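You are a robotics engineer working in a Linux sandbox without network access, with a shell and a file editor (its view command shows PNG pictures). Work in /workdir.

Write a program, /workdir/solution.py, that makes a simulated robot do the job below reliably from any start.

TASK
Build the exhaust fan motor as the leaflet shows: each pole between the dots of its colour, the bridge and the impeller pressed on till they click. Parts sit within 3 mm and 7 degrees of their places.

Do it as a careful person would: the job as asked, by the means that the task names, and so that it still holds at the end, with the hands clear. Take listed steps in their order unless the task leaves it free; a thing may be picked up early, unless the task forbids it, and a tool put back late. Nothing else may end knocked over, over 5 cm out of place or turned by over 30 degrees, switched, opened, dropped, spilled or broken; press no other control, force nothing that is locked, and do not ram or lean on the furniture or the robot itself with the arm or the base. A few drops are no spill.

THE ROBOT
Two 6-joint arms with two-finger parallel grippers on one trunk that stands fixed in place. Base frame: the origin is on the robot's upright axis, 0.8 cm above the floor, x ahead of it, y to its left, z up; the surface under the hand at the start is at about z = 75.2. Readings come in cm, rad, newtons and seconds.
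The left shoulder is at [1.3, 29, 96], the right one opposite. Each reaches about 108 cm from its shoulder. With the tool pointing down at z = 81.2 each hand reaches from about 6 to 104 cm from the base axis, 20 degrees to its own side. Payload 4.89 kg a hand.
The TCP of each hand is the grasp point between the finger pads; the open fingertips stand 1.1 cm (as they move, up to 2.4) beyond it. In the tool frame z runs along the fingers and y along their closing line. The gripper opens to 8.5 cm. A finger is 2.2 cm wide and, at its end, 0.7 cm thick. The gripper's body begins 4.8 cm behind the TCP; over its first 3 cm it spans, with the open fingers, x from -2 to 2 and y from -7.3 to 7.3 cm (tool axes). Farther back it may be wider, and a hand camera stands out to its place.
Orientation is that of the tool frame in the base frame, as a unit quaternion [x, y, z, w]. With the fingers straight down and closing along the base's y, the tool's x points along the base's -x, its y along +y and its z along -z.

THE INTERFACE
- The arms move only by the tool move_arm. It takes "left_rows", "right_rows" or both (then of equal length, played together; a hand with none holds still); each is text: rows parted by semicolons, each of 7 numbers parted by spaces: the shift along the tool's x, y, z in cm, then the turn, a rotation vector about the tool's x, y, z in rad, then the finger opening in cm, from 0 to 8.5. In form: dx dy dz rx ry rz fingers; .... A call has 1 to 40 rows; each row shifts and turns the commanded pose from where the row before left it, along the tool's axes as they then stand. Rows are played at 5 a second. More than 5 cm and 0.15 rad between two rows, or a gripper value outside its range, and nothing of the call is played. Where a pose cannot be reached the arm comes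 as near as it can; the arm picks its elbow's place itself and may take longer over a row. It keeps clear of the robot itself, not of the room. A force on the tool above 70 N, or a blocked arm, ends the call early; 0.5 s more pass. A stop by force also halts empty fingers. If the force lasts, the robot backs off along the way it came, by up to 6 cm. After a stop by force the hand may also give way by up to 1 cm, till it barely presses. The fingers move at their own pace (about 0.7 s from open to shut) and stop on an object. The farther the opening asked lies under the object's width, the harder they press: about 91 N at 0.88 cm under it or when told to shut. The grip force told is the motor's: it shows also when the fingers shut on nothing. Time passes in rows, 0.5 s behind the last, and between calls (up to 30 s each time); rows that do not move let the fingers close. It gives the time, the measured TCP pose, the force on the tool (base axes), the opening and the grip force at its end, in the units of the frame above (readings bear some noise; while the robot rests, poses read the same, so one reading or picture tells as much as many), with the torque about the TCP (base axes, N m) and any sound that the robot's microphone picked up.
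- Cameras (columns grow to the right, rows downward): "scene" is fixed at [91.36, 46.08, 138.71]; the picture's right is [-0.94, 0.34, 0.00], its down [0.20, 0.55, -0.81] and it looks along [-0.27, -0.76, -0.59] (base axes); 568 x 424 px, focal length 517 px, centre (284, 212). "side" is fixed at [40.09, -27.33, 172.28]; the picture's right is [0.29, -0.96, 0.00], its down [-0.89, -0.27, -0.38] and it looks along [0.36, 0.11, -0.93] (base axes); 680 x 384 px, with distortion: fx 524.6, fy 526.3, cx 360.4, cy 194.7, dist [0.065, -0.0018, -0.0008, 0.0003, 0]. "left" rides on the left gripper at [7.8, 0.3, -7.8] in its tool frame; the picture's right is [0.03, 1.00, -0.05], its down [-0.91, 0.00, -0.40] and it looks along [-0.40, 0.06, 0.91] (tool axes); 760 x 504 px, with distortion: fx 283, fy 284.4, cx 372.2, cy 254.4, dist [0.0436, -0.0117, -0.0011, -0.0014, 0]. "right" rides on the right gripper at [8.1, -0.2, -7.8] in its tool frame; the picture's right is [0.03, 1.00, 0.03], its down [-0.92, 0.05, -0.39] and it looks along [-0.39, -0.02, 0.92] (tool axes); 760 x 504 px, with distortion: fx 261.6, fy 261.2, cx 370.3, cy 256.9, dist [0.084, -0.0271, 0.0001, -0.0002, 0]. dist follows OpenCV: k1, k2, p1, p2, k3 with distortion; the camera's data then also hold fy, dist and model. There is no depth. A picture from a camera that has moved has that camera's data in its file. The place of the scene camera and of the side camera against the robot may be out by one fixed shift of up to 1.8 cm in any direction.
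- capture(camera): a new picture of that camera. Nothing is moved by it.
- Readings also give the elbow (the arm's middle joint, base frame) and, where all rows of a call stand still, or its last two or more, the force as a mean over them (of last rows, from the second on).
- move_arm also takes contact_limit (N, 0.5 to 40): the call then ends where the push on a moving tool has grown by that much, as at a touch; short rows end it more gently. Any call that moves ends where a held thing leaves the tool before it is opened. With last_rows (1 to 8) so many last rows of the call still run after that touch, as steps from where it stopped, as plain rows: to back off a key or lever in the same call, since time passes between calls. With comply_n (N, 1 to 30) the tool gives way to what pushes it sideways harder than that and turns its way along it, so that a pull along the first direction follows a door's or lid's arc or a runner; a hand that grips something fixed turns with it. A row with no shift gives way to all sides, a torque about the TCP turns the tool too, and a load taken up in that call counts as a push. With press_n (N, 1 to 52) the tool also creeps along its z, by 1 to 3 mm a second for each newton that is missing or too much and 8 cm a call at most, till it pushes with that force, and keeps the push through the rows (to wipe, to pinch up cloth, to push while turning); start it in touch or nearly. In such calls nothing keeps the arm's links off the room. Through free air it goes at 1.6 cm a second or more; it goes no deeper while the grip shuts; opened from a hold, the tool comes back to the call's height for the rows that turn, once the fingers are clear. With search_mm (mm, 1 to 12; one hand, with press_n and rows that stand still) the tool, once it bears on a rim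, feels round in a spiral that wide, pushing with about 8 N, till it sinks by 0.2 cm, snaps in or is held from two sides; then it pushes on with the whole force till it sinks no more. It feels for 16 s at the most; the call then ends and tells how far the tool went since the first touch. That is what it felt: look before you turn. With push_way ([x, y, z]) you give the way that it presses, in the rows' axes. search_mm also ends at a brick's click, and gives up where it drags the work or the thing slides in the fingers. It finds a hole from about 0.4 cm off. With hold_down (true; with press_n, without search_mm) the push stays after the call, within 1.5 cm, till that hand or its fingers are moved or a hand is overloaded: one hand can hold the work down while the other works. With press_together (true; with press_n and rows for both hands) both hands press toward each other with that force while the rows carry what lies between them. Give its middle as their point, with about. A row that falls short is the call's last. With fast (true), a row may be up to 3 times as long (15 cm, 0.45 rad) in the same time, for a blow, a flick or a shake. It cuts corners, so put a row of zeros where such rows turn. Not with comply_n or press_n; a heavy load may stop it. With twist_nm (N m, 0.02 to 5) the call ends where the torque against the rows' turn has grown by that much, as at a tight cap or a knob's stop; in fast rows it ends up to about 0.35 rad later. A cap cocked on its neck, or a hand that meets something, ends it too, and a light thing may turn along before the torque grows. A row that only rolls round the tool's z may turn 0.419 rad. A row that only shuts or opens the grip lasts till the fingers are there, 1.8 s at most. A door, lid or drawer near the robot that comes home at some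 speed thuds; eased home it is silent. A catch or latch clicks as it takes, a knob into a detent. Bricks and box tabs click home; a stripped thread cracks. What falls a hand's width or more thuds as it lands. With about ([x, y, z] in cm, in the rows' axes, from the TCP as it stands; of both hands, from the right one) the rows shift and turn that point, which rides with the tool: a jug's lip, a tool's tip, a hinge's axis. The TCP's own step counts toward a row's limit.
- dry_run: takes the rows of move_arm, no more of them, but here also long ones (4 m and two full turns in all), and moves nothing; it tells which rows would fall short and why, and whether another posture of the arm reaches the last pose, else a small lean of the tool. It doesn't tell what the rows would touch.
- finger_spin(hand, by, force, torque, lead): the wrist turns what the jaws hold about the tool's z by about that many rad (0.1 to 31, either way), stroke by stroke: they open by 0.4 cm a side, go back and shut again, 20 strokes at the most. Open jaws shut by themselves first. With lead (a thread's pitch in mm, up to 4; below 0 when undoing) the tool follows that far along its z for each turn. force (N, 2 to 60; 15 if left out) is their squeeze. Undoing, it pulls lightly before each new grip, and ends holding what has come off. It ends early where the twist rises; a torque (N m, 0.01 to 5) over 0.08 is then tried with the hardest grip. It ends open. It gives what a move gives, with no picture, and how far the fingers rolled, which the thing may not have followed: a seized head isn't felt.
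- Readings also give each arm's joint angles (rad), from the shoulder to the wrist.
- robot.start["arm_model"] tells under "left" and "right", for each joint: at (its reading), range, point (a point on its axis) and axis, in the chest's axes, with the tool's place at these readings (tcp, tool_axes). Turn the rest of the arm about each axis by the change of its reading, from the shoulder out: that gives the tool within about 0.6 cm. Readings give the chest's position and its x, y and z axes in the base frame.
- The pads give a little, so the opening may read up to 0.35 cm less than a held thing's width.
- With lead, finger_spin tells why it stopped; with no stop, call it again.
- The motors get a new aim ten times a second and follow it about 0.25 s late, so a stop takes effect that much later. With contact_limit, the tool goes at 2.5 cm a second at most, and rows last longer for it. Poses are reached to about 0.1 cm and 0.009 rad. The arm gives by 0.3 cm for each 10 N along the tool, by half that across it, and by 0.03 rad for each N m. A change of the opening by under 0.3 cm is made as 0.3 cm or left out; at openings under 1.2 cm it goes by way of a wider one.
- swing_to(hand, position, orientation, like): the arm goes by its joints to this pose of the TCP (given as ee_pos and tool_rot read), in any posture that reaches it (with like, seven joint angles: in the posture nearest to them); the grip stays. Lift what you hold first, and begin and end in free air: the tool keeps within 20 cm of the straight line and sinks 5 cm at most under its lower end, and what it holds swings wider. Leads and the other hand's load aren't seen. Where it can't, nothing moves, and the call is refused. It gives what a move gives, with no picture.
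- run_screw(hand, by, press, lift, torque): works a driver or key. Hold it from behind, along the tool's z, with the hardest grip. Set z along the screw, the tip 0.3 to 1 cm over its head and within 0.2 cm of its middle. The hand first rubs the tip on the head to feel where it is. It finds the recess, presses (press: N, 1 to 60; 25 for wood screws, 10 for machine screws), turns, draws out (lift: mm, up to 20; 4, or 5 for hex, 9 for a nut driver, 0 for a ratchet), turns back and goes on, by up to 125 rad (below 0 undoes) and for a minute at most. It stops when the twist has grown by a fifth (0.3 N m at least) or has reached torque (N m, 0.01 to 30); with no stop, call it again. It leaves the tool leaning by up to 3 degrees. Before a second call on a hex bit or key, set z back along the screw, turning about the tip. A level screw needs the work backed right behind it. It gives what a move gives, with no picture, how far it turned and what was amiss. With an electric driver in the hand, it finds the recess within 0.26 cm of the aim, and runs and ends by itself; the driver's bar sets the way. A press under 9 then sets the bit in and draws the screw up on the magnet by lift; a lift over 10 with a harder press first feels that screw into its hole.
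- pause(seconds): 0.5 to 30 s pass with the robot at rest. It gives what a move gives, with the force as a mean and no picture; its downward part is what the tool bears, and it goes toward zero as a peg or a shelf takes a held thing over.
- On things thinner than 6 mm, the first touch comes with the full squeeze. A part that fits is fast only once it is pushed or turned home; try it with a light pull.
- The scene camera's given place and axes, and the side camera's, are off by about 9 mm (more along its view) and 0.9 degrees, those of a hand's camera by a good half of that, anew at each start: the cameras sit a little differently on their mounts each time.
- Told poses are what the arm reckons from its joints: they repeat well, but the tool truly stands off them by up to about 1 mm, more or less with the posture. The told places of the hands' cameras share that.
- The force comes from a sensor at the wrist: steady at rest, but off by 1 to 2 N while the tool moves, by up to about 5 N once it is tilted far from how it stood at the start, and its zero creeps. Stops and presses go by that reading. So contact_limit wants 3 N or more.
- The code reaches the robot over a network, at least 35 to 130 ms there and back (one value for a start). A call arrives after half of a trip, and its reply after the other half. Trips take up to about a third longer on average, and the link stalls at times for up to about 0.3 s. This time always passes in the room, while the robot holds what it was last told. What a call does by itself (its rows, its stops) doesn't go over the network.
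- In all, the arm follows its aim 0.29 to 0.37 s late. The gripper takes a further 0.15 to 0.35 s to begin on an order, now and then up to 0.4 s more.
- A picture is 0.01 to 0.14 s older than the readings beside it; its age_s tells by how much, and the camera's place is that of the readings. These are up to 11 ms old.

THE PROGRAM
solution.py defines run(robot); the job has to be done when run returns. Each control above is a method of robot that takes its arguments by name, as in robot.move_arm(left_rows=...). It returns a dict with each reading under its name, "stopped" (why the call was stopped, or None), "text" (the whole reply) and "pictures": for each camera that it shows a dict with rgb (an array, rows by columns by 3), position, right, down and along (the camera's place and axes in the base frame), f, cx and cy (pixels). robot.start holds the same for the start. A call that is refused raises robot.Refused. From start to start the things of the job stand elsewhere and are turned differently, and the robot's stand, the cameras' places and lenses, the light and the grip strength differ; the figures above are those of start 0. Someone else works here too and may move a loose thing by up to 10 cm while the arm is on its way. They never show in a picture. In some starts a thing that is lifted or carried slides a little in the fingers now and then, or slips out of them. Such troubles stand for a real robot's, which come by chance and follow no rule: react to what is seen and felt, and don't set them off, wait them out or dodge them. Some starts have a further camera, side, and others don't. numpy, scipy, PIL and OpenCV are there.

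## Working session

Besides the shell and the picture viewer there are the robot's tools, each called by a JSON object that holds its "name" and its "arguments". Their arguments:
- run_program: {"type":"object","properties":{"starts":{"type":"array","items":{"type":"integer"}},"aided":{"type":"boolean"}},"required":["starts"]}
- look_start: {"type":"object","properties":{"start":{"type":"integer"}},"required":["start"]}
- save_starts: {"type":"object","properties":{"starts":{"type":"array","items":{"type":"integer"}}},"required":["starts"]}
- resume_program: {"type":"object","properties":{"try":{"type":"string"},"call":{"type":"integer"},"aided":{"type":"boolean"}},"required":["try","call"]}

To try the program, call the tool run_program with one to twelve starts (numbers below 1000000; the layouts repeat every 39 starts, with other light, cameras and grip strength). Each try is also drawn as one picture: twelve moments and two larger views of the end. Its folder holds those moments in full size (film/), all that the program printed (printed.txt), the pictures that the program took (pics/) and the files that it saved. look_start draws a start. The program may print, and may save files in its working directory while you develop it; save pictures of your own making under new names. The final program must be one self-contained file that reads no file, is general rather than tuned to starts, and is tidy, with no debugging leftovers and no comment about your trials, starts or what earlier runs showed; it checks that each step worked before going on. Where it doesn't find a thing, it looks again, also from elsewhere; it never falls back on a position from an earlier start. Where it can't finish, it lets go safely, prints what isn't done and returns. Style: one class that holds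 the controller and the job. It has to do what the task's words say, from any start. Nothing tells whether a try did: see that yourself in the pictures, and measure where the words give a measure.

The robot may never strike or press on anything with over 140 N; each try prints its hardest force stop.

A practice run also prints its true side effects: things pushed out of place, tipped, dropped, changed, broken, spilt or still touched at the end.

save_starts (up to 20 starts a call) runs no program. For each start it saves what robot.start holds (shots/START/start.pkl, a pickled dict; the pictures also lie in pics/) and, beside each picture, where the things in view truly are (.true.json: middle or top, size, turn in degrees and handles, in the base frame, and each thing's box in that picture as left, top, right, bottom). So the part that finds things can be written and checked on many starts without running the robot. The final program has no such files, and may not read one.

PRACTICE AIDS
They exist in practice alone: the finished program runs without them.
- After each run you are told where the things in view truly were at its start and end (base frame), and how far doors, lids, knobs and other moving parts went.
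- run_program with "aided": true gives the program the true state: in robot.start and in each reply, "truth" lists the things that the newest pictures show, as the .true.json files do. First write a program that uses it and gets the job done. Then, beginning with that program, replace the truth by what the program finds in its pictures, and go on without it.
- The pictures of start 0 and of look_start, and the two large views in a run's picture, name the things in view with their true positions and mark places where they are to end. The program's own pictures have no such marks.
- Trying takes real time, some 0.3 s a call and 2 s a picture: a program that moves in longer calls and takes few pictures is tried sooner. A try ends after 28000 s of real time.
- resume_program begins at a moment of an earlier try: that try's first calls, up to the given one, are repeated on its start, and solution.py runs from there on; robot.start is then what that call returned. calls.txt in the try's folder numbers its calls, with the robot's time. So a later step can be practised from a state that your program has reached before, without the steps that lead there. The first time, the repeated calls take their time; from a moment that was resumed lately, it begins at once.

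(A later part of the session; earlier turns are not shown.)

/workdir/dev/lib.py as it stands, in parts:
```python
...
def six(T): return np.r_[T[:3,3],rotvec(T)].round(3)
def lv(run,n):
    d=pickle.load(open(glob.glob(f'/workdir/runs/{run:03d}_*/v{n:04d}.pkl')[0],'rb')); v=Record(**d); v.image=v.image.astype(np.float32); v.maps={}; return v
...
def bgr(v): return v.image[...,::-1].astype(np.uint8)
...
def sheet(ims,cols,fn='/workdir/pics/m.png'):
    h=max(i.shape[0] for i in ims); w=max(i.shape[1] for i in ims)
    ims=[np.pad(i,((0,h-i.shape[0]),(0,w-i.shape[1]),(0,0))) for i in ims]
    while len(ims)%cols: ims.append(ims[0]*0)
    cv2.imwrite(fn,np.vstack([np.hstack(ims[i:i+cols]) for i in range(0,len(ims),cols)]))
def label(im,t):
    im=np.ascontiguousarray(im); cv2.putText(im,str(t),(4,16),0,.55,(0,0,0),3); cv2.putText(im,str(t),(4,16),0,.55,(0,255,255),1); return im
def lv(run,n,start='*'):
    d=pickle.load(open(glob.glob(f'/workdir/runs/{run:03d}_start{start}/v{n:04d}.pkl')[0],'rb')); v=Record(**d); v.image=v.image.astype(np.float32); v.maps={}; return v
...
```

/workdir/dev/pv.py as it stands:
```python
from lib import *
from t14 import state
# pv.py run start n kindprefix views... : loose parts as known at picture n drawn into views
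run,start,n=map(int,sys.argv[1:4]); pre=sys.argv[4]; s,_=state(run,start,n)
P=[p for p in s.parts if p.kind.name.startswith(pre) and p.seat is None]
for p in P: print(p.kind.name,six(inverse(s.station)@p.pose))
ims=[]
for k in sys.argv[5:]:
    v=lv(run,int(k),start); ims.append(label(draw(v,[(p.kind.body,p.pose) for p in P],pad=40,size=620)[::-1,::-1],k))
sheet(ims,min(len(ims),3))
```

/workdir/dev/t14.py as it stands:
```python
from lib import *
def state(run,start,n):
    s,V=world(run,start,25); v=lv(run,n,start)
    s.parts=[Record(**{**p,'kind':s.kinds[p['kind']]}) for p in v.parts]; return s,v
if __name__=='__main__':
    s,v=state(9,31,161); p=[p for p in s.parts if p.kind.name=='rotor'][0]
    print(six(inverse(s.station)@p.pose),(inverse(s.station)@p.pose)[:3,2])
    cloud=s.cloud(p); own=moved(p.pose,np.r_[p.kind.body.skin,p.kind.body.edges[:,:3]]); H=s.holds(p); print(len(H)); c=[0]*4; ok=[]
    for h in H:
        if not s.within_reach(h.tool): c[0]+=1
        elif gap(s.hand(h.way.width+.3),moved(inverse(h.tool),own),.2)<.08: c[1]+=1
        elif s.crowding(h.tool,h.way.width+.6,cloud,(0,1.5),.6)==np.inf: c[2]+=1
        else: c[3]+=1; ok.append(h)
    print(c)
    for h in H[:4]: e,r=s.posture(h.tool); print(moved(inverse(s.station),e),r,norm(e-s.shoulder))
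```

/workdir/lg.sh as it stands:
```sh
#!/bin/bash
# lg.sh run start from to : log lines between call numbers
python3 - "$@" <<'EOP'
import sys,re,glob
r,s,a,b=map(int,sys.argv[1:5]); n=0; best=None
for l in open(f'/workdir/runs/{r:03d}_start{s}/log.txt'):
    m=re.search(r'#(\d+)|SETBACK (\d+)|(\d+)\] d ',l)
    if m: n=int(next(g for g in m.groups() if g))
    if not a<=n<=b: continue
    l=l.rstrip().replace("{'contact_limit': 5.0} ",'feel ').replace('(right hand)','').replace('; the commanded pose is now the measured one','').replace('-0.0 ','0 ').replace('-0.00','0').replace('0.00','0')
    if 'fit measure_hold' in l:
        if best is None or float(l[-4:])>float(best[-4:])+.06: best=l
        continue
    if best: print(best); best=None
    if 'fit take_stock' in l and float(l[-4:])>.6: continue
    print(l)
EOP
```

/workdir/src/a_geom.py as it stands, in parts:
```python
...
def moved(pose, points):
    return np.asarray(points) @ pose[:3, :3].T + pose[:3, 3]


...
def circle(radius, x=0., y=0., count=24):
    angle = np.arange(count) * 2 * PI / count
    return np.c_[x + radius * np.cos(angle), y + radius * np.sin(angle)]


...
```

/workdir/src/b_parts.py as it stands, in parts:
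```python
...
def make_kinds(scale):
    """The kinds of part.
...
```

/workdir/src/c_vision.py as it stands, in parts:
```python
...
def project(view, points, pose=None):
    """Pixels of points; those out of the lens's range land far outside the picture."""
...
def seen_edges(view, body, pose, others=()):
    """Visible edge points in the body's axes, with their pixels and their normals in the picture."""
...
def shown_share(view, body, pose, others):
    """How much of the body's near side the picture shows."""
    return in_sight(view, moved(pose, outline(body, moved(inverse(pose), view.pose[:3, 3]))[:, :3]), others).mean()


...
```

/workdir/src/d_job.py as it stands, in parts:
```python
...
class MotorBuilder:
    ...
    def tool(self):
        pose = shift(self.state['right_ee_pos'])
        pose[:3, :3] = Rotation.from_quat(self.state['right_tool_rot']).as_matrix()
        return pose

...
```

{"name": "run_program", "arguments": {"starts": [5,6,7,8], "aided": true}}

```text
start 5: the program ran to its end; ended at 1224 s after 419 calls; force stops 1, the hardest at 70 N; side effects: none; picture: runs/017_start5/film.png
truly, at the start (base frame, cm): red wound pole middle [73.3, -18.7, 78.7], turned 135.0 degrees; fibre separator middle [90.9, -18.4, 79.2], turned 169.0 degrees; blue wound pole middle [75.7, -27.5, 78.7], turned -67.0 degrees; fibre separator middle [93.7, -22.2, 79.2], turned -170.0 degrees; red wound pole middle [79.7, -18.7, 78.8], turned 64.0 degrees; fibre separator middle [92.0, -25.1, 79.2], turned 166.0 degrees; blue wound pole middle [84.5, -26.0, 78.8], turned -133.0 degrees; fibre separator middle [92.5, -29.3, 79.2], turned -169.0 degrees; cage rotor middle [64.6, -46.5, 80.7], turned -114.0 degrees; bearing bridge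 middle [93.8, -43.6, 78.4], turned -89.0 degrees; green impeller middle [87.0, -59.2, 78.3], turned -179.0 degrees; small green screwdriver middle [70.6, 11.3, 76.7], turned 44.0 degrees; right start button middle [75.0, -5.2, 76.9], slid to -0.0 (shut 0.0, open 0.4); right emergency stop head middle [77.6, -8.0, 78.3], turned to -0.0 degrees (shut 0.0, open 45.0); right emergency stop middle [77.6, -8.0, 77.9], slid to -0.0 (shut 0.0, open 0.5); right pause button middle [74.6, -11.0, 76.9], slid to -0.0 (shut 0.0, open 0.4)
truly, at the end (base frame, cm): red wound pole middle [77.5, -38.8, 79.9], turned 136.0 degrees; fibre separator middle [95.0, -15.1, 76.1], turned 106.0 degrees; blue wound pole middle [83.1, -38.9, 79.9], turned 46.0 degrees; fibre separator middle [80.4, -46.4, 80.4], turned 91.0 degrees; red wound pole middle [83.3, -44.6, 79.9], turned -45.0 degrees; fibre separator middle [80.4, -37.1, 80.4], turned 91.0 degrees; blue wound pole middle [77.5, -44.6, 79.9], turned -134.0 degrees; fibre separator middle [83.9, -32.4, 77.0], turned 66.0 degrees; cage rotor middle [64.6, -46.5, 80.7], turned -114.0 degrees; bearing bridge middle [93.8, -43.6, 78.4], turned -89.0 degrees; green impeller middle [87.0, -59.2, 78.3], turned -179.0 degrees; motor frame middle [80.4, -41.7, 80.5], turned -89.0 degrees; exhaust fan board middle [83.5, -41.7, 77.0], turned -89.0 degrees; right pause button middle [74.6, -11.0, 76.9], slid to -0.0 (shut 0.0, open 0.4); right emergency stop head middle [77.6, -8.0, 78.3], turned to -0.0 degrees (shut 0.0, open 45.0); right emergency stop middle [77.6, -8.0, 77.9], slid to -0.0 (shut 0.0, open 0.5)
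truly, parts that move: right start button slides from 0 (shut) to 4 (open) mm: -0 at the start, -0 to -0 on the way, -0 at the end; right emergency stop head turns from 0 (shut) to 45 (open) degrees: -0 at the start, -0 to -0 on the way, -0 at the end; right emergency stop slides from 0 (shut) to 5 (open) mm: -0 at the start, -0 to -0 on the way, -0 at the end; right pause button slides from 0 (shut) to 4 (open) mm: -0 at the start, -0 to -0 on the way, -0 at the end
Setback: the blue pole slipped out of the fingers.
  at call 39
Setback: the red pole slipped out of the fingers.
  at call 77
Setback: the separator slipped out of the fingers.
  at call 163
Setback: the separator slipped out of the fingers.
  at call 185
Setback: the fingers did not get the separator.
  at call 235
Setback: the fingers did not get the separator.
  at call 253
Setback: the fingers met something on the way to the separator.
  at call 270
Setback: the separator can be neither gripped nor pushed as it lies.
  at call 278
Setback: the fingers did not get the separator.
  at call 290
Setback: the fingers did not get the separator.
  at call 308
Setback: the fingers did not get the separator.
  at call 326
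Setback: the separator can be neither gripped nor pushed as it lies.
  at call 340
Setback: the fingers did not get the separator.
  at call 352
Setback: the fingers did not get the separator.
  at call 370
Setback: the fingers did not get the separator.
  at call 388
Setback: the separator can be neither gripped nor pushed as it lies.
  at call 402
Setback: the fingers did not get the separator.
  at call 414
Stopped: a step could not be finished.
Not done: 2 x separator not in place; 1 x rotor not in place; 1 x bridge not in place; 1 x impeller not in place.

start 6: the program ran to its end; ended at 1564 s after 657 calls; force stops 0; side effects: none; picture: runs/017_start6/film.png
truly, at the start (base frame, cm): red wound pole middle [59.6, -25.4, 78.3], turned 169.0 degrees; fibre separator middle [75.5, -21.4, 78.7], turned -180.0 degrees; blue wound pole middle [65.9, -26.2, 78.3], turned 83.0 degrees; fibre separator middle [76.6, -25.1, 78.7], turned 173.0 degrees; red wound pole middle [58.9, -31.4, 78.3], turned -45.0 degrees; fibre separator middle [75.0, -28.1, 78.7], turned 174.0 degrees; blue wound pole middle [66.6, -31.6, 78.3], turned -171.0 degrees; fibre separator middle [76.8, -33.4, 78.7], turned -178.0 degrees; cage rotor middle [51.3, -61.3, 80.1], turned 90.0 degrees; bearing bridge middle [78.4, -45.9, 77.9], turned -88.0 degrees; green impeller middle [72.2, -60.8, 77.8], turned -178.0 degrees; small green screwdriver middle [52.8, 3.3, 81.7], turned -113.0 degrees; right start button middle [59.4, -8.0, 76.6], slid to -0.0 (shut 0.0, open 0.4); right emergency stop head middle [62.0, -10.7, 78.0], turned to -0.0 degrees (shut 0.0, open 45.0); right emergency stop middle [62.0, -10.7, 77.5], slid to -0.0 (shut 0.0, open 0.5);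 right pause button middle [59.2, -13.8, 76.6], slid to -0.0 (shut 0.0, open 0.4)
truly, at the end (base frame, cm): red wound pole middle [62.9, -41.7, 79.4], turned 136.0 degrees; fibre separator middle [65.5, -39.9, 79.8], turned -88.0 degrees; blue wound pole middle [68.4, -41.5, 79.4], turned 47.0 degrees; fibre separator middle [61.2, -44.5, 79.8], turned -178.0 degrees; red wound pole middle [68.5, -47.1, 79.4], turned -43.0 degrees; fibre separator middle [65.8, -48.8, 79.8], turned 91.0 degrees; blue wound pole middle [63.0, -47.2, 79.4], turned -133.0 degrees; fibre separator middle [70.0, -44.3, 79.8], turned -178.0 degrees; cage rotor middle [65.7, -44.4, 81.5], turned 89.0 degrees; bearing bridge middle [65.7, -44.4, 83.3], turned -88.0 degrees; green impeller middle [29.5, -67.2, 77.0], turned -61.0 degrees; motor frame middle [65.7, -44.4, 79.9], turned -88.0 degrees; exhaust fan board middle [68.7, -44.3, 76.6], turned -88.0 degrees; right pause button middle [59.2, -13.8, 76.6], slid to -0.0 (shut 0.0, open 0.4); small green screwdriver middle [52.8, 3.3, 81.7], turned -113.0 degrees; right emergency stop head middle [62.0, -10.7, 78.0], turned to -0.0 degrees (shut 0.0, open 45.0)
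truly, parts that move: right start button slides from 0 (shut) to 4 (open) mm: -0 at the start, -0 to -0 on the way, -0 at the end; right emergency stop head turns from 0 (shut) to 45 (open) degrees: -0 at the start, -0 to -0 on the way, -0 at the end; right emergency stop slides from 0 (shut) to 5 (open) mm: -0 at the start, -0 to -0 on the way, -0 at the end; right pause button slides from 0 (shut) to 4 (open) mm: -0 at the start, -0 to -0 on the way, -0 at the end
Setback: the blue pole slipped out of the fingers.
  at call 38
Setback: the red pole slipped out of the fingers.
  at call 60
Setback: the separator slipped out of the fingers.
  at call 162
Setback: the separator slipped out of the fingers.
  at call 182
Setback: the rotor slipped out of the fingers.
  at call 284
Setback: the bridge slipped out of the fingers.
  at call 322
Setback: the impeller slipped out of the fingers.
  at call 369
Setback: no further impeller was found.
  at call 587
Setback: the arm refused a move: row 11 steps farther than a row can; nothing moved.
  at call 592
Setback: the arm refused a move: row 11 steps farther than a row can; nothing moved.
  at call 597
Setback: the arm refused a move: row 11 steps farther than a row can; nothing moved.
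  at call 602
Setback: the arm refused a move: row 11 steps farther than a row can; nothing moved.
  at call 607
Setback: the arm refused a move: row 11 steps farther than a row can; nothing moved.
  at call 612
Setback: the arm refused a move: row 11 steps farther than a row can; nothing moved.
  at call 617
Setback: the arm refused a move: row 11 steps farther than a row can; nothing moved.
  at call 622
Setback: the arm refused a move: row 11 steps farther than a row can; nothing moved.
  at call 627
Setback: the arm refused a move: row 11 steps farther than a row can; nothing moved.
  at call 632
Setback: the arm refused a move: row 11 steps farther than a row can; nothing moved.
  at call 637
Setback: the arm refused a move: row 11 steps farther than a row can; nothing moved.
  at call 642
Setback: the arm refused a move: row 11 steps farther than a row can; nothing moved.
  at call 647
Setback: the arm refused a move: row 11 steps farther than a row can; nothing moved.
  at call 652
Stopped: a step could not be finished.
Not done: 1 x impeller not in place.

start 7: the program ran to its end; ended at 1584 s after 554 calls; force stops 0; side effects: none; picture: runs/017_start7/film.png
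truly, at the start (base frame, cm): red wound pole middle [78.8, -20.9, 78.4], turned -91.0 degrees; fibre separator middle [86.5, -12.2, 78.9], turned 171.0 degrees; blue wound pole middle [68.0, -11.7, 78.4], turned 111.0 degrees; fibre separator middle [86.3, -15.9, 78.9], turned 168.0 degrees; red wound pole middle [76.1, -15.5, 78.4], turned 127.0 degrees; fibre separator middle [86.1, -19.4, 78.9], turned 173.0 degrees; blue wound pole middle [69.8, -19.2, 78.4], turned 24.0 degrees; fibre separator middle [85.7, -26.7, 78.9], turned 160.0 degrees; cage rotor middle [58.3, -40.5, 80.4], turned -169.0 degrees; bearing bridge middle [87.3, -38.4, 78.0], turned -92.0 degrees; green impeller middle [79.4, -54.3, 77.9], turned 178.0 degrees; right emergency stop head middle [72.5, -2.0, 77.8], turned to -0.0 degrees (shut 0.0, open 45.0); right start button middle [70.1, 0.9, 76.5], slid to -0.0 (shut 0.0, open 0.4); right pause button middle [69.4, -4.8, 76.5], slid to -0.0 (shut 0.0, open 0.4); right emergency stop middle [72.5, -2.0, 77.4], slid to -0.0 (shut 0.0, open 0.5); small green screwdriver middle [66.7, 17.3, 76.3], turned 86.0 degrees
truly, at the end (base frame, cm): red wound pole middle [76.4, -39.0, 79.6], turned -47.0 degrees; fibre separator middle [73.7, -31.1, 80.1], turned -92.0 degrees; blue wound pole middle [70.4, -38.6, 79.6], turned -137.0 degrees; fibre separator middle [73.3, -40.6, 80.1], turned 88.0 degrees; red wound pole middle [70.7, -32.7, 79.6], turned 133.0 degrees; fibre separator middle [68.7, -35.6, 80.1], turned 178.0 degrees; blue wound pole middle [76.7, -33.0, 79.6], turned 43.0 degrees; fibre separator middle [78.3, -36.0, 80.1], turned -2.0 degrees; cage rotor middle [73.6, -35.8, 81.9], turned 149.0 degrees; bearing bridge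 middle [73.5, -35.8, 83.9], turned -92.0 degrees; green impeller middle [73.5, -36.0, 86.6], turned -92.0 degrees; motor frame middle [73.5, -35.8, 80.2], turned -92.0 degrees; exhaust fan board middle [76.8, -35.9, 76.6], turned -92.0 degrees; right pause button middle [69.4, -4.8, 76.5], slid to -0.0 (shut 0.0, open 0.4); right emergency stop head middle [72.5, -2.0, 77.8], turned to -0.0 degrees (shut 0.0, open 45.0); right emergency stop middle [72.5, -2.0, 77.4], slid to -0.0 (shut 0.0, open 0.5)
truly, parts that move: right emergency stop head turns from 0 (shut) to 45 (open) degrees: -0 at the start, -0 to -0 on the way, -0 at the end; right start button slides from 0 (shut) to 4 (open) mm: -0 at the start, -0 to -0 on the way, -0 at the end; right pause button slides from 0 (shut) to 4 (open) mm: -0 at the start, -0 to -0 on the way, -0 at the end; right emergency stop slides from 0 (shut) to 5 (open) mm: -0 at the start, -0 to -0 on the way, -0 at the end
Setback: the blue pole slipped out of the fingers.
  at call 38
Setback: the red pole slipped out of the fingers.
  at call 61
Setback: the separator slipped out of the fingers.
  at call 219
Setback: the separator slipped out of the fingers.
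  at call 242
Setback: the fingers met something on the way to the separator.
  at call 306
Setback: the separator is no longer where it was.
  at call 314
Setback: the separator is no longer where it was.
  at call 383
Setback: the rotor slipped out of the fingers.
  at call 415
Setback: the bridge slipped out of the fingers.
  at call 470
Setback: the impeller slipped out of the fingers.
  at call 516
The motor is built.

start 8: the program ran to its end; ended at 1314 s after 397 calls; force stops 0; side effects: none; picture: runs/017_start8/film.png
truly, at the start (base frame, cm): red wound pole middle [59.5, -24.8, 78.0], turned 125.0 degrees; fibre separator middle [75.7, -23.6, 78.5], turned 1.0 degrees; blue wound pole middle [57.9, -30.9, 78.0], turned 145.0 degrees; fibre separator middle [72.9, -29.2, 78.5], turned 161.0 degrees; red wound pole middle [65.0, -25.9, 78.0], turned 93.0 degrees; fibre separator middle [77.2, -32.2, 78.5], turned 166.0 degrees; blue wound pole middle [64.1, -34.3, 78.0], turned 8.0 degrees; fibre separator middle [74.5, -38.6, 78.5], turned -170.0 degrees; cage rotor middle [48.1, -59.0, 80.0], turned -17.0 degrees; bearing bridge middle [76.4, -50.6, 77.6], turned -92.0 degrees; green impeller middle [68.5, -66.6, 77.5], turned 178.0 degrees; small green screwdriver middle [53.4, 2.5, 81.4], turned -112.0 degrees; wound stator middle [68.4, 19.7, 89.1], turned 129.0 degrees; slot liner middle [84.8, 0.6, 95.5], turned -96.0 degrees; rusty wound stator middle [67.7, -10.7, 81.1], turned -161.0 degrees; right start button middle [59.0, -11.3, 76.0], slid to -0.0 (shut 0.0, open 0.4)
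truly, at the end (base frame, cm): red wound pole middle [59.6, -44.9, 79.2], turned 133.0 degrees; fibre separator middle [67.3, -48.2, 79.7], turned -2.0 degrees; blue wound pole middle [65.6, -45.1, 79.2], turned 43.0 degrees; fibre separator middle [62.6, -43.2, 79.7], turned 88.0 degrees; red wound pole middle [65.4, -51.1, 79.2], turned -47.0 degrees; fibre separator middle [60.7, -48.2, 79.2], turned -67.0 degrees; blue wound pole middle [59.3, -50.9, 79.2], turned -137.0 degrees; fibre separator middle [62.3, -52.8, 79.7], turned 88.0 degrees; cage rotor middle [48.1, -59.0, 80.0], turned -17.0 degrees; bearing bridge middle [76.4, -50.6, 77.6], turned -92.0 degrees; green impeller middle [68.5, -66.6, 77.5], turned 178.0 degrees; motor frame middle [62.5, -48.0, 79.8], turned -92.0 degrees; wound stator middle [68.4, 19.7, 89.1], turned 129.0 degrees; exhaust fan board middle [65.8, -48.1, 76.2], turned -92.0 degrees; small green screwdriver middle [53.4, 2.5, 81.4], turned -112.0 degrees; right pause button middle [58.3, -17.1, 76.0], slid to -0.0 (shut 0.0, open 0.4)
truly, parts that move: right start button slides from 0 (shut) to 4 (open) mm: -0 at the start, -0 to -0 on the way, -0 at the end; right emergency stop head turns from 0 (shut) to 45 (open) degrees: -0 at the start, -0 to -0 on the way, -0 at the end; right pause button slides from 0 (shut) to 4 (open) mm: -0 at the start, -0 to -0 on the way, -0 at the end; right emergency stop slides from 0 (shut) to 5 (open) mm: -0 at the start, -0 to -0 on the way, -0 at the end
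Setback: the red pole slipped out of the fingers.
  at call 37
Setback: the blue pole slipped out of the fingers.
  at call 59
Setback: the separator slipped out of the fingers.
  at call 160
Setback: the separator slipped out of the fingers.
  at call 182
Setback: the separator is no longer where it was.
  at call 265
Setback: the separator can be neither gripped nor pushed as it lies.
  at call 304
Setback: the separator can be neither gripped nor pushed as it lies.
  at call 312
Setback: the separator can be neither gripped nor pushed as it lies.
  at call 320
Setback: the separator can be neither gripped nor pushed as it lies.
  at call 328
Setback: the separator can be neither gripped nor pushed as it lies.
  at call 336
Setback: the separator can be neither gripped nor pushed as it lies.
  at call 344
Setback: the separator can be neither gripped nor pushed as it lies.
  at call 352
Setback: the separator can be neither gripped nor pushed as it lies.
  at call 360
Setback: the separator can be neither gripped nor pushed as it lies.
  at call 368
Setback: the separator can be neither gripped nor pushed as it lies.
  at call 376
Setback: the separator can be neither gripped nor pushed as it lies.
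  at call 384
Setback: the separator can be neither gripped nor pushed as it lies.
  at call 392
Stopped: a step could not be finished.
Not done: 1 x separator not in place; 1 x rotor not in place; 1 x bridge not in place; 1 x impeller not in place.
```

```bash
cd /workdir && ./lg.sh 17 5 225 290 | grep -v "examine\|follow_frame\|fit take_stock" | cut -c1-200 | head -40; grep -n "70 N\|force" runs/017_start5/log.txt | head -3 | cut -c1-330; cd dev; python3 pv.py 17 5 231 sep 229 231 233
```

```text
   fit check_seated separator [227] d -0.02 0 0 / -0.5 0 0.0 share 0.98
   fit check_seated separator [227] d -0.03 -0.05 0 / -0.4 -0.1 -0.2 share 0.99
  seated 1 0.02 0 0 / 0 0.7 -180.0
== take separator #231 from 1.73 10.14 0.21 / -56.7 86.6 -86.8 seat None c12.8 w4.93 o6.1 tip[-0.6  0.2  2.5] t0/0 r-1.2/-0.2
   fit take separator [233] d 0.02 0 -0.03 / 0.0 0.1 0 share 0.85
  #234 t579.1 feel at [84.47, -31.99, 79.03] off 0.04 F [0.1, -0.8, -0.1] g 6.16 0.2 []
!! SETBACK 235 the fingers did not get the separator
   find separator in 3: 6.25 8.11 0.15 / 55.6 -86.6 -86.6 merit 0.84 1s
== take separator #249 from 6.25 8.11 0.19 / 55.6 -86.6 -86.6 seat None c14.7 w4.93 o6.1 tip[-0.6 -0.2  2.5] t0/0 r-1.2/-0.2
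   fit take separator [251] d 0.03 0 0.03 / 0.0 0.4 0.0 share 0.89
  #252 t640.6 feel at [84.45, -31.96, 79.01] off 0.03 F [-0.3, -0.7, 0.8] g 6.16 0.0 []
!! SETBACK 253 the fingers did not get the separator
   find separator in 3: 6.23 8.14 0.16 / 55.7 -86.6 -86.7 merit 0.84 1s
== take separator #267 from 17.26 27.14 -0.69 / 74.9 -58.2 -57.8 seat None c13.7 w2.17 o2.8 tip[0.  0.5 1.3] t36/54 r-0.1/-0.3
   fit take separator [269] d 0.02 0 0.02 / 0.0 -0.1 0 share 0.54
  #270 t691.4 feel at [94.87, -15.01, 78.96] off 0 F [-0.3, -1.7, 1.2] g 2.79 0.1 ["stopped in row 5 : CONTACT"]
!! SETBACK 270 the fingers met something on the way to the separator
!! SETBACK 278 the separator can be neither gripped nor pushed as it lies
== take separator #286 from 6.22 8.12 0.19 / 55.5 -86.5 -86.7 seat None c12.8 w4.93 o6.1 tip[-0.6 -0.2  2.5] t0/0 r-1.2/-0.2
   fit take separator [288] d 0.01 0 0.03 / 0.0 0.2 0.0 share 0.79
  #289 t775.4 feel at [84.49, -31.96, 79.04] off 0.04 F [-0.4, -0.4, 0.6] g 6.12 0.0 []
!! SETBACK 290 the fingers did not get the separator
322:  #352 t993.9 {} at [84.29, -31.85, 79.12] off 0.00 F [-0.4, 0.0, 1.4] g 4.88 0.2 ['stops so far: 1, the hardest at 70 N', 'stopped in row 1 (right hand): the force on the tool passed its limit at 70 N (the readings are from after the stop); the commanded pose is now the measured one']
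324:  #353 t995.4 {} at [84.29, -31.85, 79.13] off 0.01 F [-0.7, -0.3, 0.5] g 4.88 0.0 ['stops so far: 1, the hardest at 70 N']
325:  #354 t997.3 {} at [84.29, -31.87, 85.14] off 0.03 F [-0.6, -0.2, -0.7] g 4.88 0.1 ['stops so far: 1, the hardest at 70 N']
separator [ 1.733 10.145  0.21  -0.989  1.512 -1.515]
separator [17.276 27.18  -0.694  1.312 -1.01  -1.008]
```

View /workdir/pics/m.png

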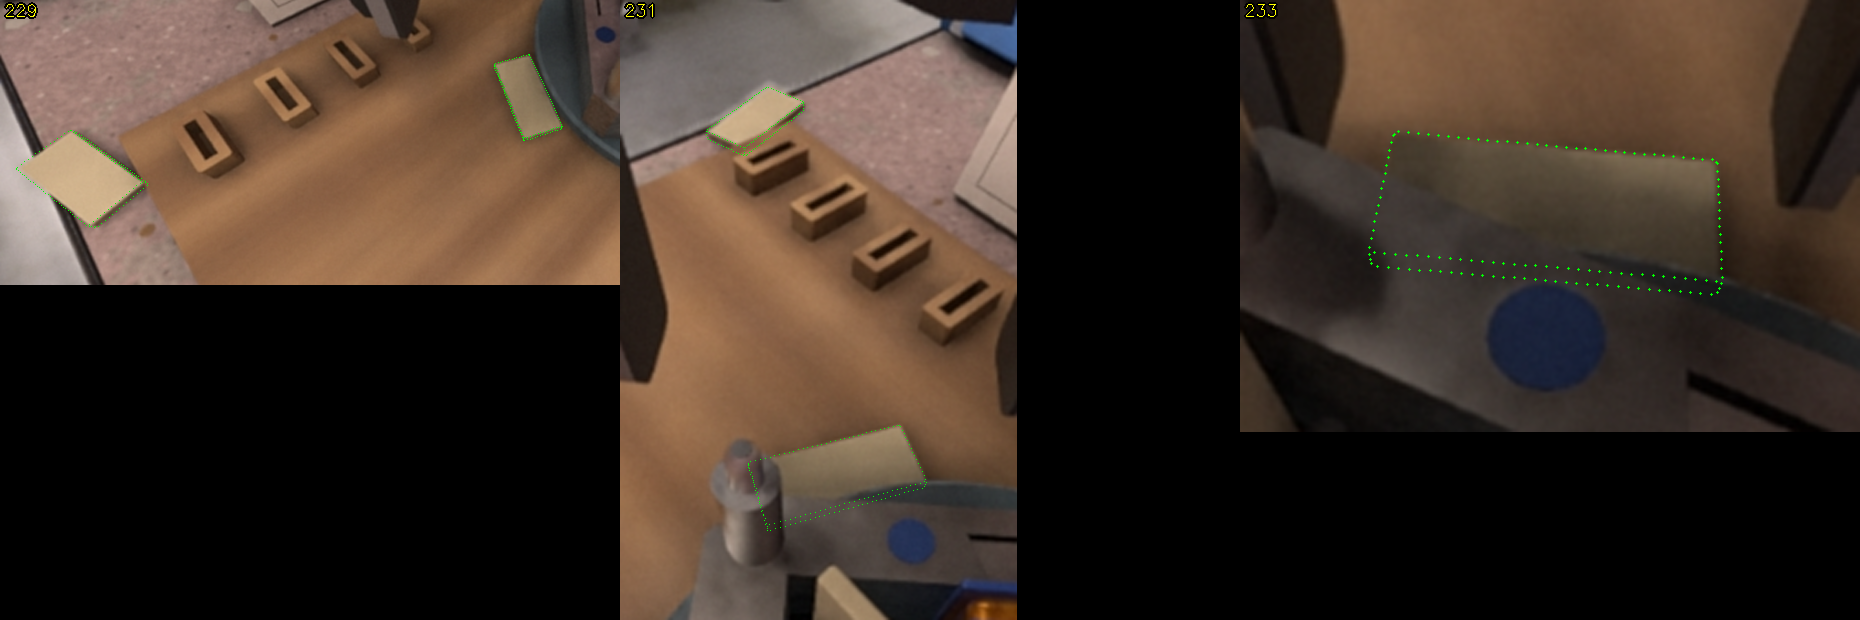

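```bash
cd /workdir/dev && ../sm.sh 17 8 182 305 | grep -v "examine\|fit take_stock" | cut -c1-180; python3 pv.py 17 8 304 sep 302 304 308; ../sm.sh 17 6 369 592 | cut -c1-150 | awk 'NR<6 || NR%4==0' | head -20
```

```text
  #182 t471.3 {} at [77.17, -32.16, 91.67] off 0.02 F [0.6, -0.1, -0.1] g 1.19 0.0 ['heard: thud']
!! SETBACK 182 the separator slipped out of the fingers
   find separator in 3: 11.85 17.29 1.13 / -10.2 -90.0 -9.7 merit 0.83 1s
== take separator #228 from 11.85 17.32 1.15 / -9.6 -89.8 -10.4 seat 2 c4.3 w0.41 o1.6 tip[-0.2 -0.   4.8] t36/54 r0.3/-0.1
   hold separator [235] [0.0, 0.0, 0.43, 0.61, 0.5, 0.46, 0.31, 0.0, 0.0, 0.0, 0.0, 0.0, 0.0]
   err -0.01 0.03 1.24 / 0.2 0.2 0.0
   hold separator [240] [0.63, 0.52, 0.32, 0.3, 0.41, 0.37, 0.27, 0.56, 0.6, 0.6, 0.66, 0.66, 0.56]
   err -0.07 0.02 1.21 / 0.1 0.0 -0.2
  #243 t624.0 {'press_n': 9, 'search_mm': 2} at [59.93, -48.14, 84.65] off 0 F [0.6, 2.1, 6.7] g 0.38 42.6 ['the right tool went since the first touch: [0.08, -0.18, 0.01]']
   err 0.04 -0.16 1.22 / 0.3 0.0 -0.3
   hold separator [247] [0.58, 0.49, 0.3, 0.25, 0.35, 0.26, 0.34, 0.52, 0.62, 0.54, 0.58, 0.64, 0.41, 0.63, 0.61, 0.59, 0.59, 0.66, 0.71, 0.62, 0.54]
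   err -0.05 -0.01 0.78 / -0.2 0.0 0.4
  #250 t649.6 {'press_n': 9, 'search_mm': 3} at [59.82, -47.67, 84.63] off 0 F [-0.1, -0.9, 6.3] g 0.38 42.9 ['the right tool went since the first touch: [-0.05, 0.23, -0.01]']
   err -0.08 0.23 0.77 / -0.2 0.0 0.2
   hold separator [254] [0.56, 0.4, 0.29, 0.32, 0.2, 0.36, 0.33, 0.6, 0.53, 0.6, 0.61, 0.58, 0.51, 0.5, 0.56, 0.65, 0.83, 0.52, 0.55, 0.89, 0.67]
   err 0.06 0.12 0.62 / 0.2 -0.2 0.2
   fit check_seated separator [261] d -0.04 -0.05 0.01 / -0.1 -0.3 0.5 share 0.52
   find separator in 2: 0.79 -0.33 2.67 / -100.2 -18.1 125.9 merit 0.87 3s
  seated None -0.08 -0.05 0.61 / -1.0 -2.2 -178.6
!! SETBACK 265 the separator is no longer where it was
== take separator #273 from 12.18 31.99 -0.73 / -4.6 -124.2 125.5 seat None c12.8 w2.26 o3.5 tip[ 0.  -0.5  3.9] t36/53 r-1.6/-0.4
   hold separator [280] [0.74, 0.81, 0.42, 0.25, 0.25, 0.22, 0.16, 0.97, 0.96, 0.54, 0.64, 0.58, 0.53]
!! SETBACK 304 the separator can be neither gripped nor pushed as it lies
separator [ 0.788 -0.331  2.671  0.24  -1.327 -0.342]
!! SETBACK 369 the impeller slipped out of the fingers
   find impeller in 3: 6.80 -16.43 2.82 / -37.5 175.9 -0.7 merit 0.77 1s
!! shove impeller #383 from 6.79 -16.43 2.87 / 37.5 -176.0 0.3 tip [ 9.698 -9.412  0.372] way [-0.354 -0.935  0.   ] tilt 0 0s
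   find impeller in 3: 5.61 -19.93 2.79 / 43.2 -174.7 1.0 merit 0.85 1s
!! shove impeller #397 from 5.59 -19.92 2.85 / -43.2 174.7 -0.6 tip [ 11.51  -17.482   0.706] way [-0.912 -0.411  0.   ] tilt 20 0s
   find impeller in 3: -0.39 -22.00 2.76 / -38.9 175.5 -0.9 merit 0.83 1s
   find impeller in 3: -1.64 -22.85 2.78 / -35.8 176.3 -1.1 merit 0.87 1s
   find impeller in 3: -10.13 -21.88 2.47 / -174.9 11.9 -35.7 merit 0.86 5s
   find impeller in 3: -17.08 -22.34 1.93 / 53.0 -171.9 1.0 merit 0.83 1s
   find impeller in 3: -24.60 -21.58 1.92 / 44.6 174.1 -0.8 merit 0.87 1s
   find impeller in 3: -32.65 -21.92 1.94 / 36.9 175.9 -1.0 merit 0.85 1s
!! SETBACK 587 no further impeller was found
```

View /workdir/pics/m.png

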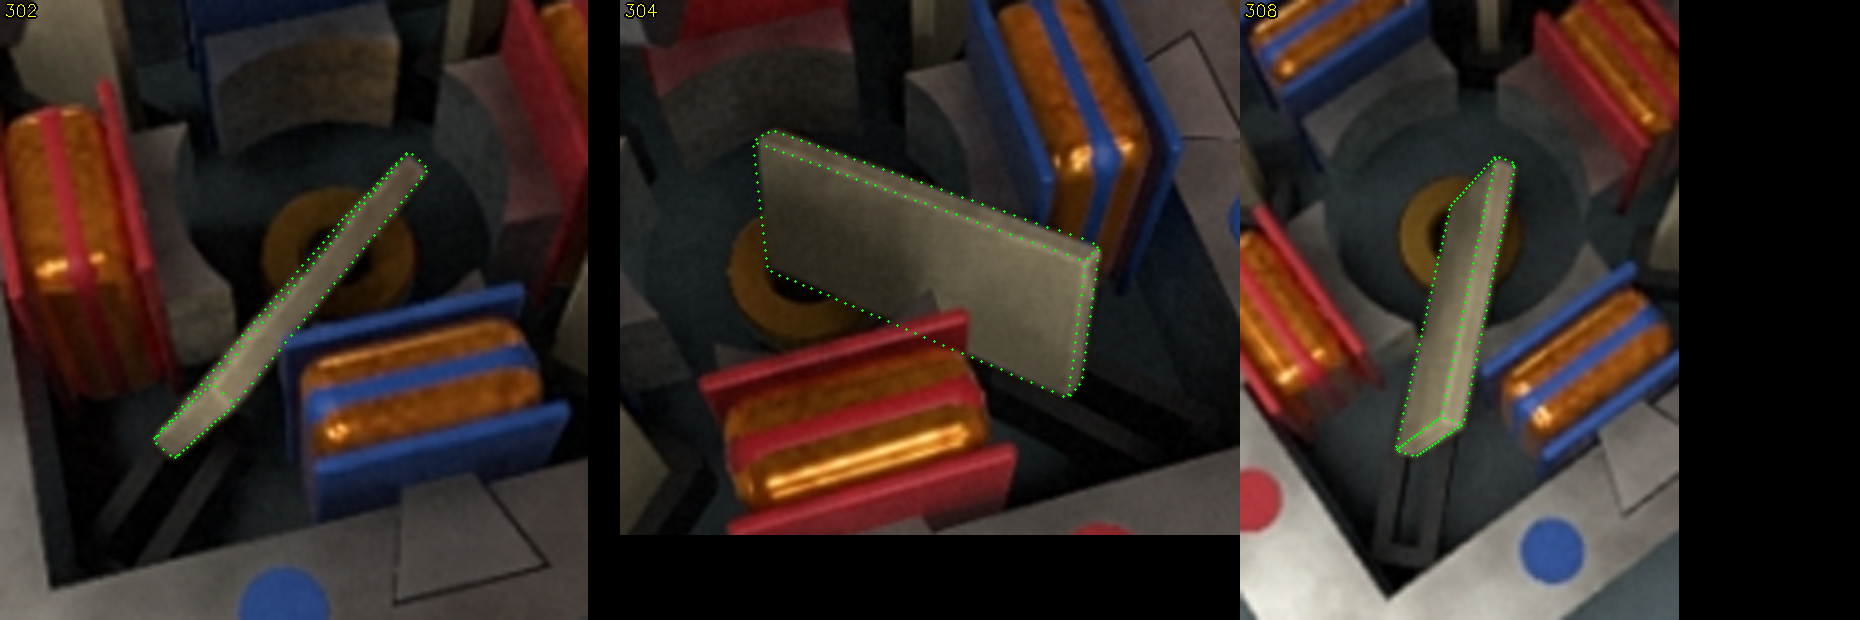

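```bash
cd /workdir/dev && cat > t25.py <<'EOF'
from lib import *
ims=[]
for a in sys.argv[1:]:
    run,start,n=map(int,a.split(':')); v=lv(run,n,start); K=make_kinds(v.me['scale'])
    p=[p for p in v.parts if p['load']][0]; k=K[p['kind']]; P=v.tool@p['hold']
    px=project(v,moved(P,k.body.edges[:,:3])); c=px.mean(0).astype(int); lo=np.maximum(c-70,0)
    im=cv2.resize(bgr(v)[lo[1]:lo[1]+140,lo[0]:lo[0]+140],None,fx=3,fy=3,interpolation=cv2.INTER_CUBIC)
    for q in (px-lo+.5)*3: cv2.circle(im,(int(q[0]),int(q[1])),0,(0,255,0),-1)
    ims.append(label(im[::-1,::-1],a)); print(a,shown_share(v,k.body,P,[]),len(seen_edges(v,k.body,P)[0]),six(p['hold']))
sheet(ims,len(ims))
EOF
python3 t25.py 17:8:235 17:8:254 17:8:280 14:6:287; ../sm.sh 17 7 242 385 | grep -v "examine\|fit take_stock" | cut -c1-180
```

```text
17:8:235 0.17721518987341772 9 [-4.086  0.     4.945  0.     2.197 -0.   ]
17:8:254 0.7044025157232704 79 [-3.902  0.111  5.886  0.011  2.226 -0.004]
17:8:280 0.8524590163934426 78 [-2.819 -0.003  5.041  1.665  1.665  0.833]
14:6:287 0.5194805194805194 80 [ 2.542  0.     5.265 -2.907  0.     1.191]
!! SETBACK 242 the separator slipped out of the fingers
   find separator in 3: 6.12 17.59 0.18 / 68.2 -70.9 -70.1 merit 0.82 1s
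== take separator #272 from 18.63 16.62 2.54 / -1.8 -106.6 -3.5 seat None c9.6 w0.41 o1.6 tip[ 0.  -0.   1.1] t2/17 r0.2/1.3
   hold separator [279] [0.7, 0.82, 0.61, 0.54, 0.44, 0.4, 0.43]
   err -0.14 0.06 -0.08 / 0.1 0 0.0
   find separator in 2: -18.85 1.37 0.16 / -66.5 -71.0 -68.0 merit 0.67 2s
== take separator #287 from -18.84 1.37 0.21 / -66.5 -71.1 -68.1 seat 2 c3.9 w0.41 o1.6 tip[0. 0. 4.] t54/36 r-1.0/-0.1
   hold separator [294] [0.56, 0.78, 0.48, 0.71, 0.34, 0.46, 0.42, 0.55, 0.62, 0.48, 0.46, 0.53, 0.51]
== take separator #303 from 13.94 9.76 0.19 / -62.5 45.5 -61.7 seat None c11.6 w2.25 o3.4 tip[-0. -0.  4.] t16/1 r-0.2/1.5
!! SETBACK 306 the fingers met something on the way to the separator
   find separator in 2: 12.94 9.39 0.27 / 58.9 85.0 84.0 merit 0.66 2s
!! SETBACK 314 the separator is no longer where it was
== take separator #322 from 12.95 9.36 0.27 / 58.9 85.0 84.2 seat None c12.4 w2.25 o3.4 tip[0.  0.  3.8] t0/1 r-0.3/-1.6
== take separator #337 from 6.14 17.60 0.20 / 68.0 -70.4 -70.5 seat None c12.7 w2.25 o3.4 tip[0.  0.5 4. ] t36/54 r0.2/0.1
   hold separator [344] [0.87, 0.3, 0.37, 0.26, 0.19, 0.21, 0.14, 0.97, 0.94, 0.85, 0.56, 0.64, 0.75]
   fit take separator [354] d -0.04 -0.02 0 / 0.0 0.0 -0.8 share 0.50
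== take separator #368 from -18.89 1.38 -0.71 / 2.2 -125.3 -126.1 seat None c12.9 w2.25 o3.4 tip[0.  0.5 4. ] t36/54 r-1.2/0.5
   hold separator [375] [0.87, 0.91, 0.61, 0.56, 0.54, 0.54, 0.51, 0.77, 0.5, 0.44, 0.44, 0.41, 0.41]
   find separator in 2: -19.17 4.11 -0.78 / -0.9 -0.7 61.6 merit 0.68 2s
!! SETBACK 383 the separator is no longer where it was
```

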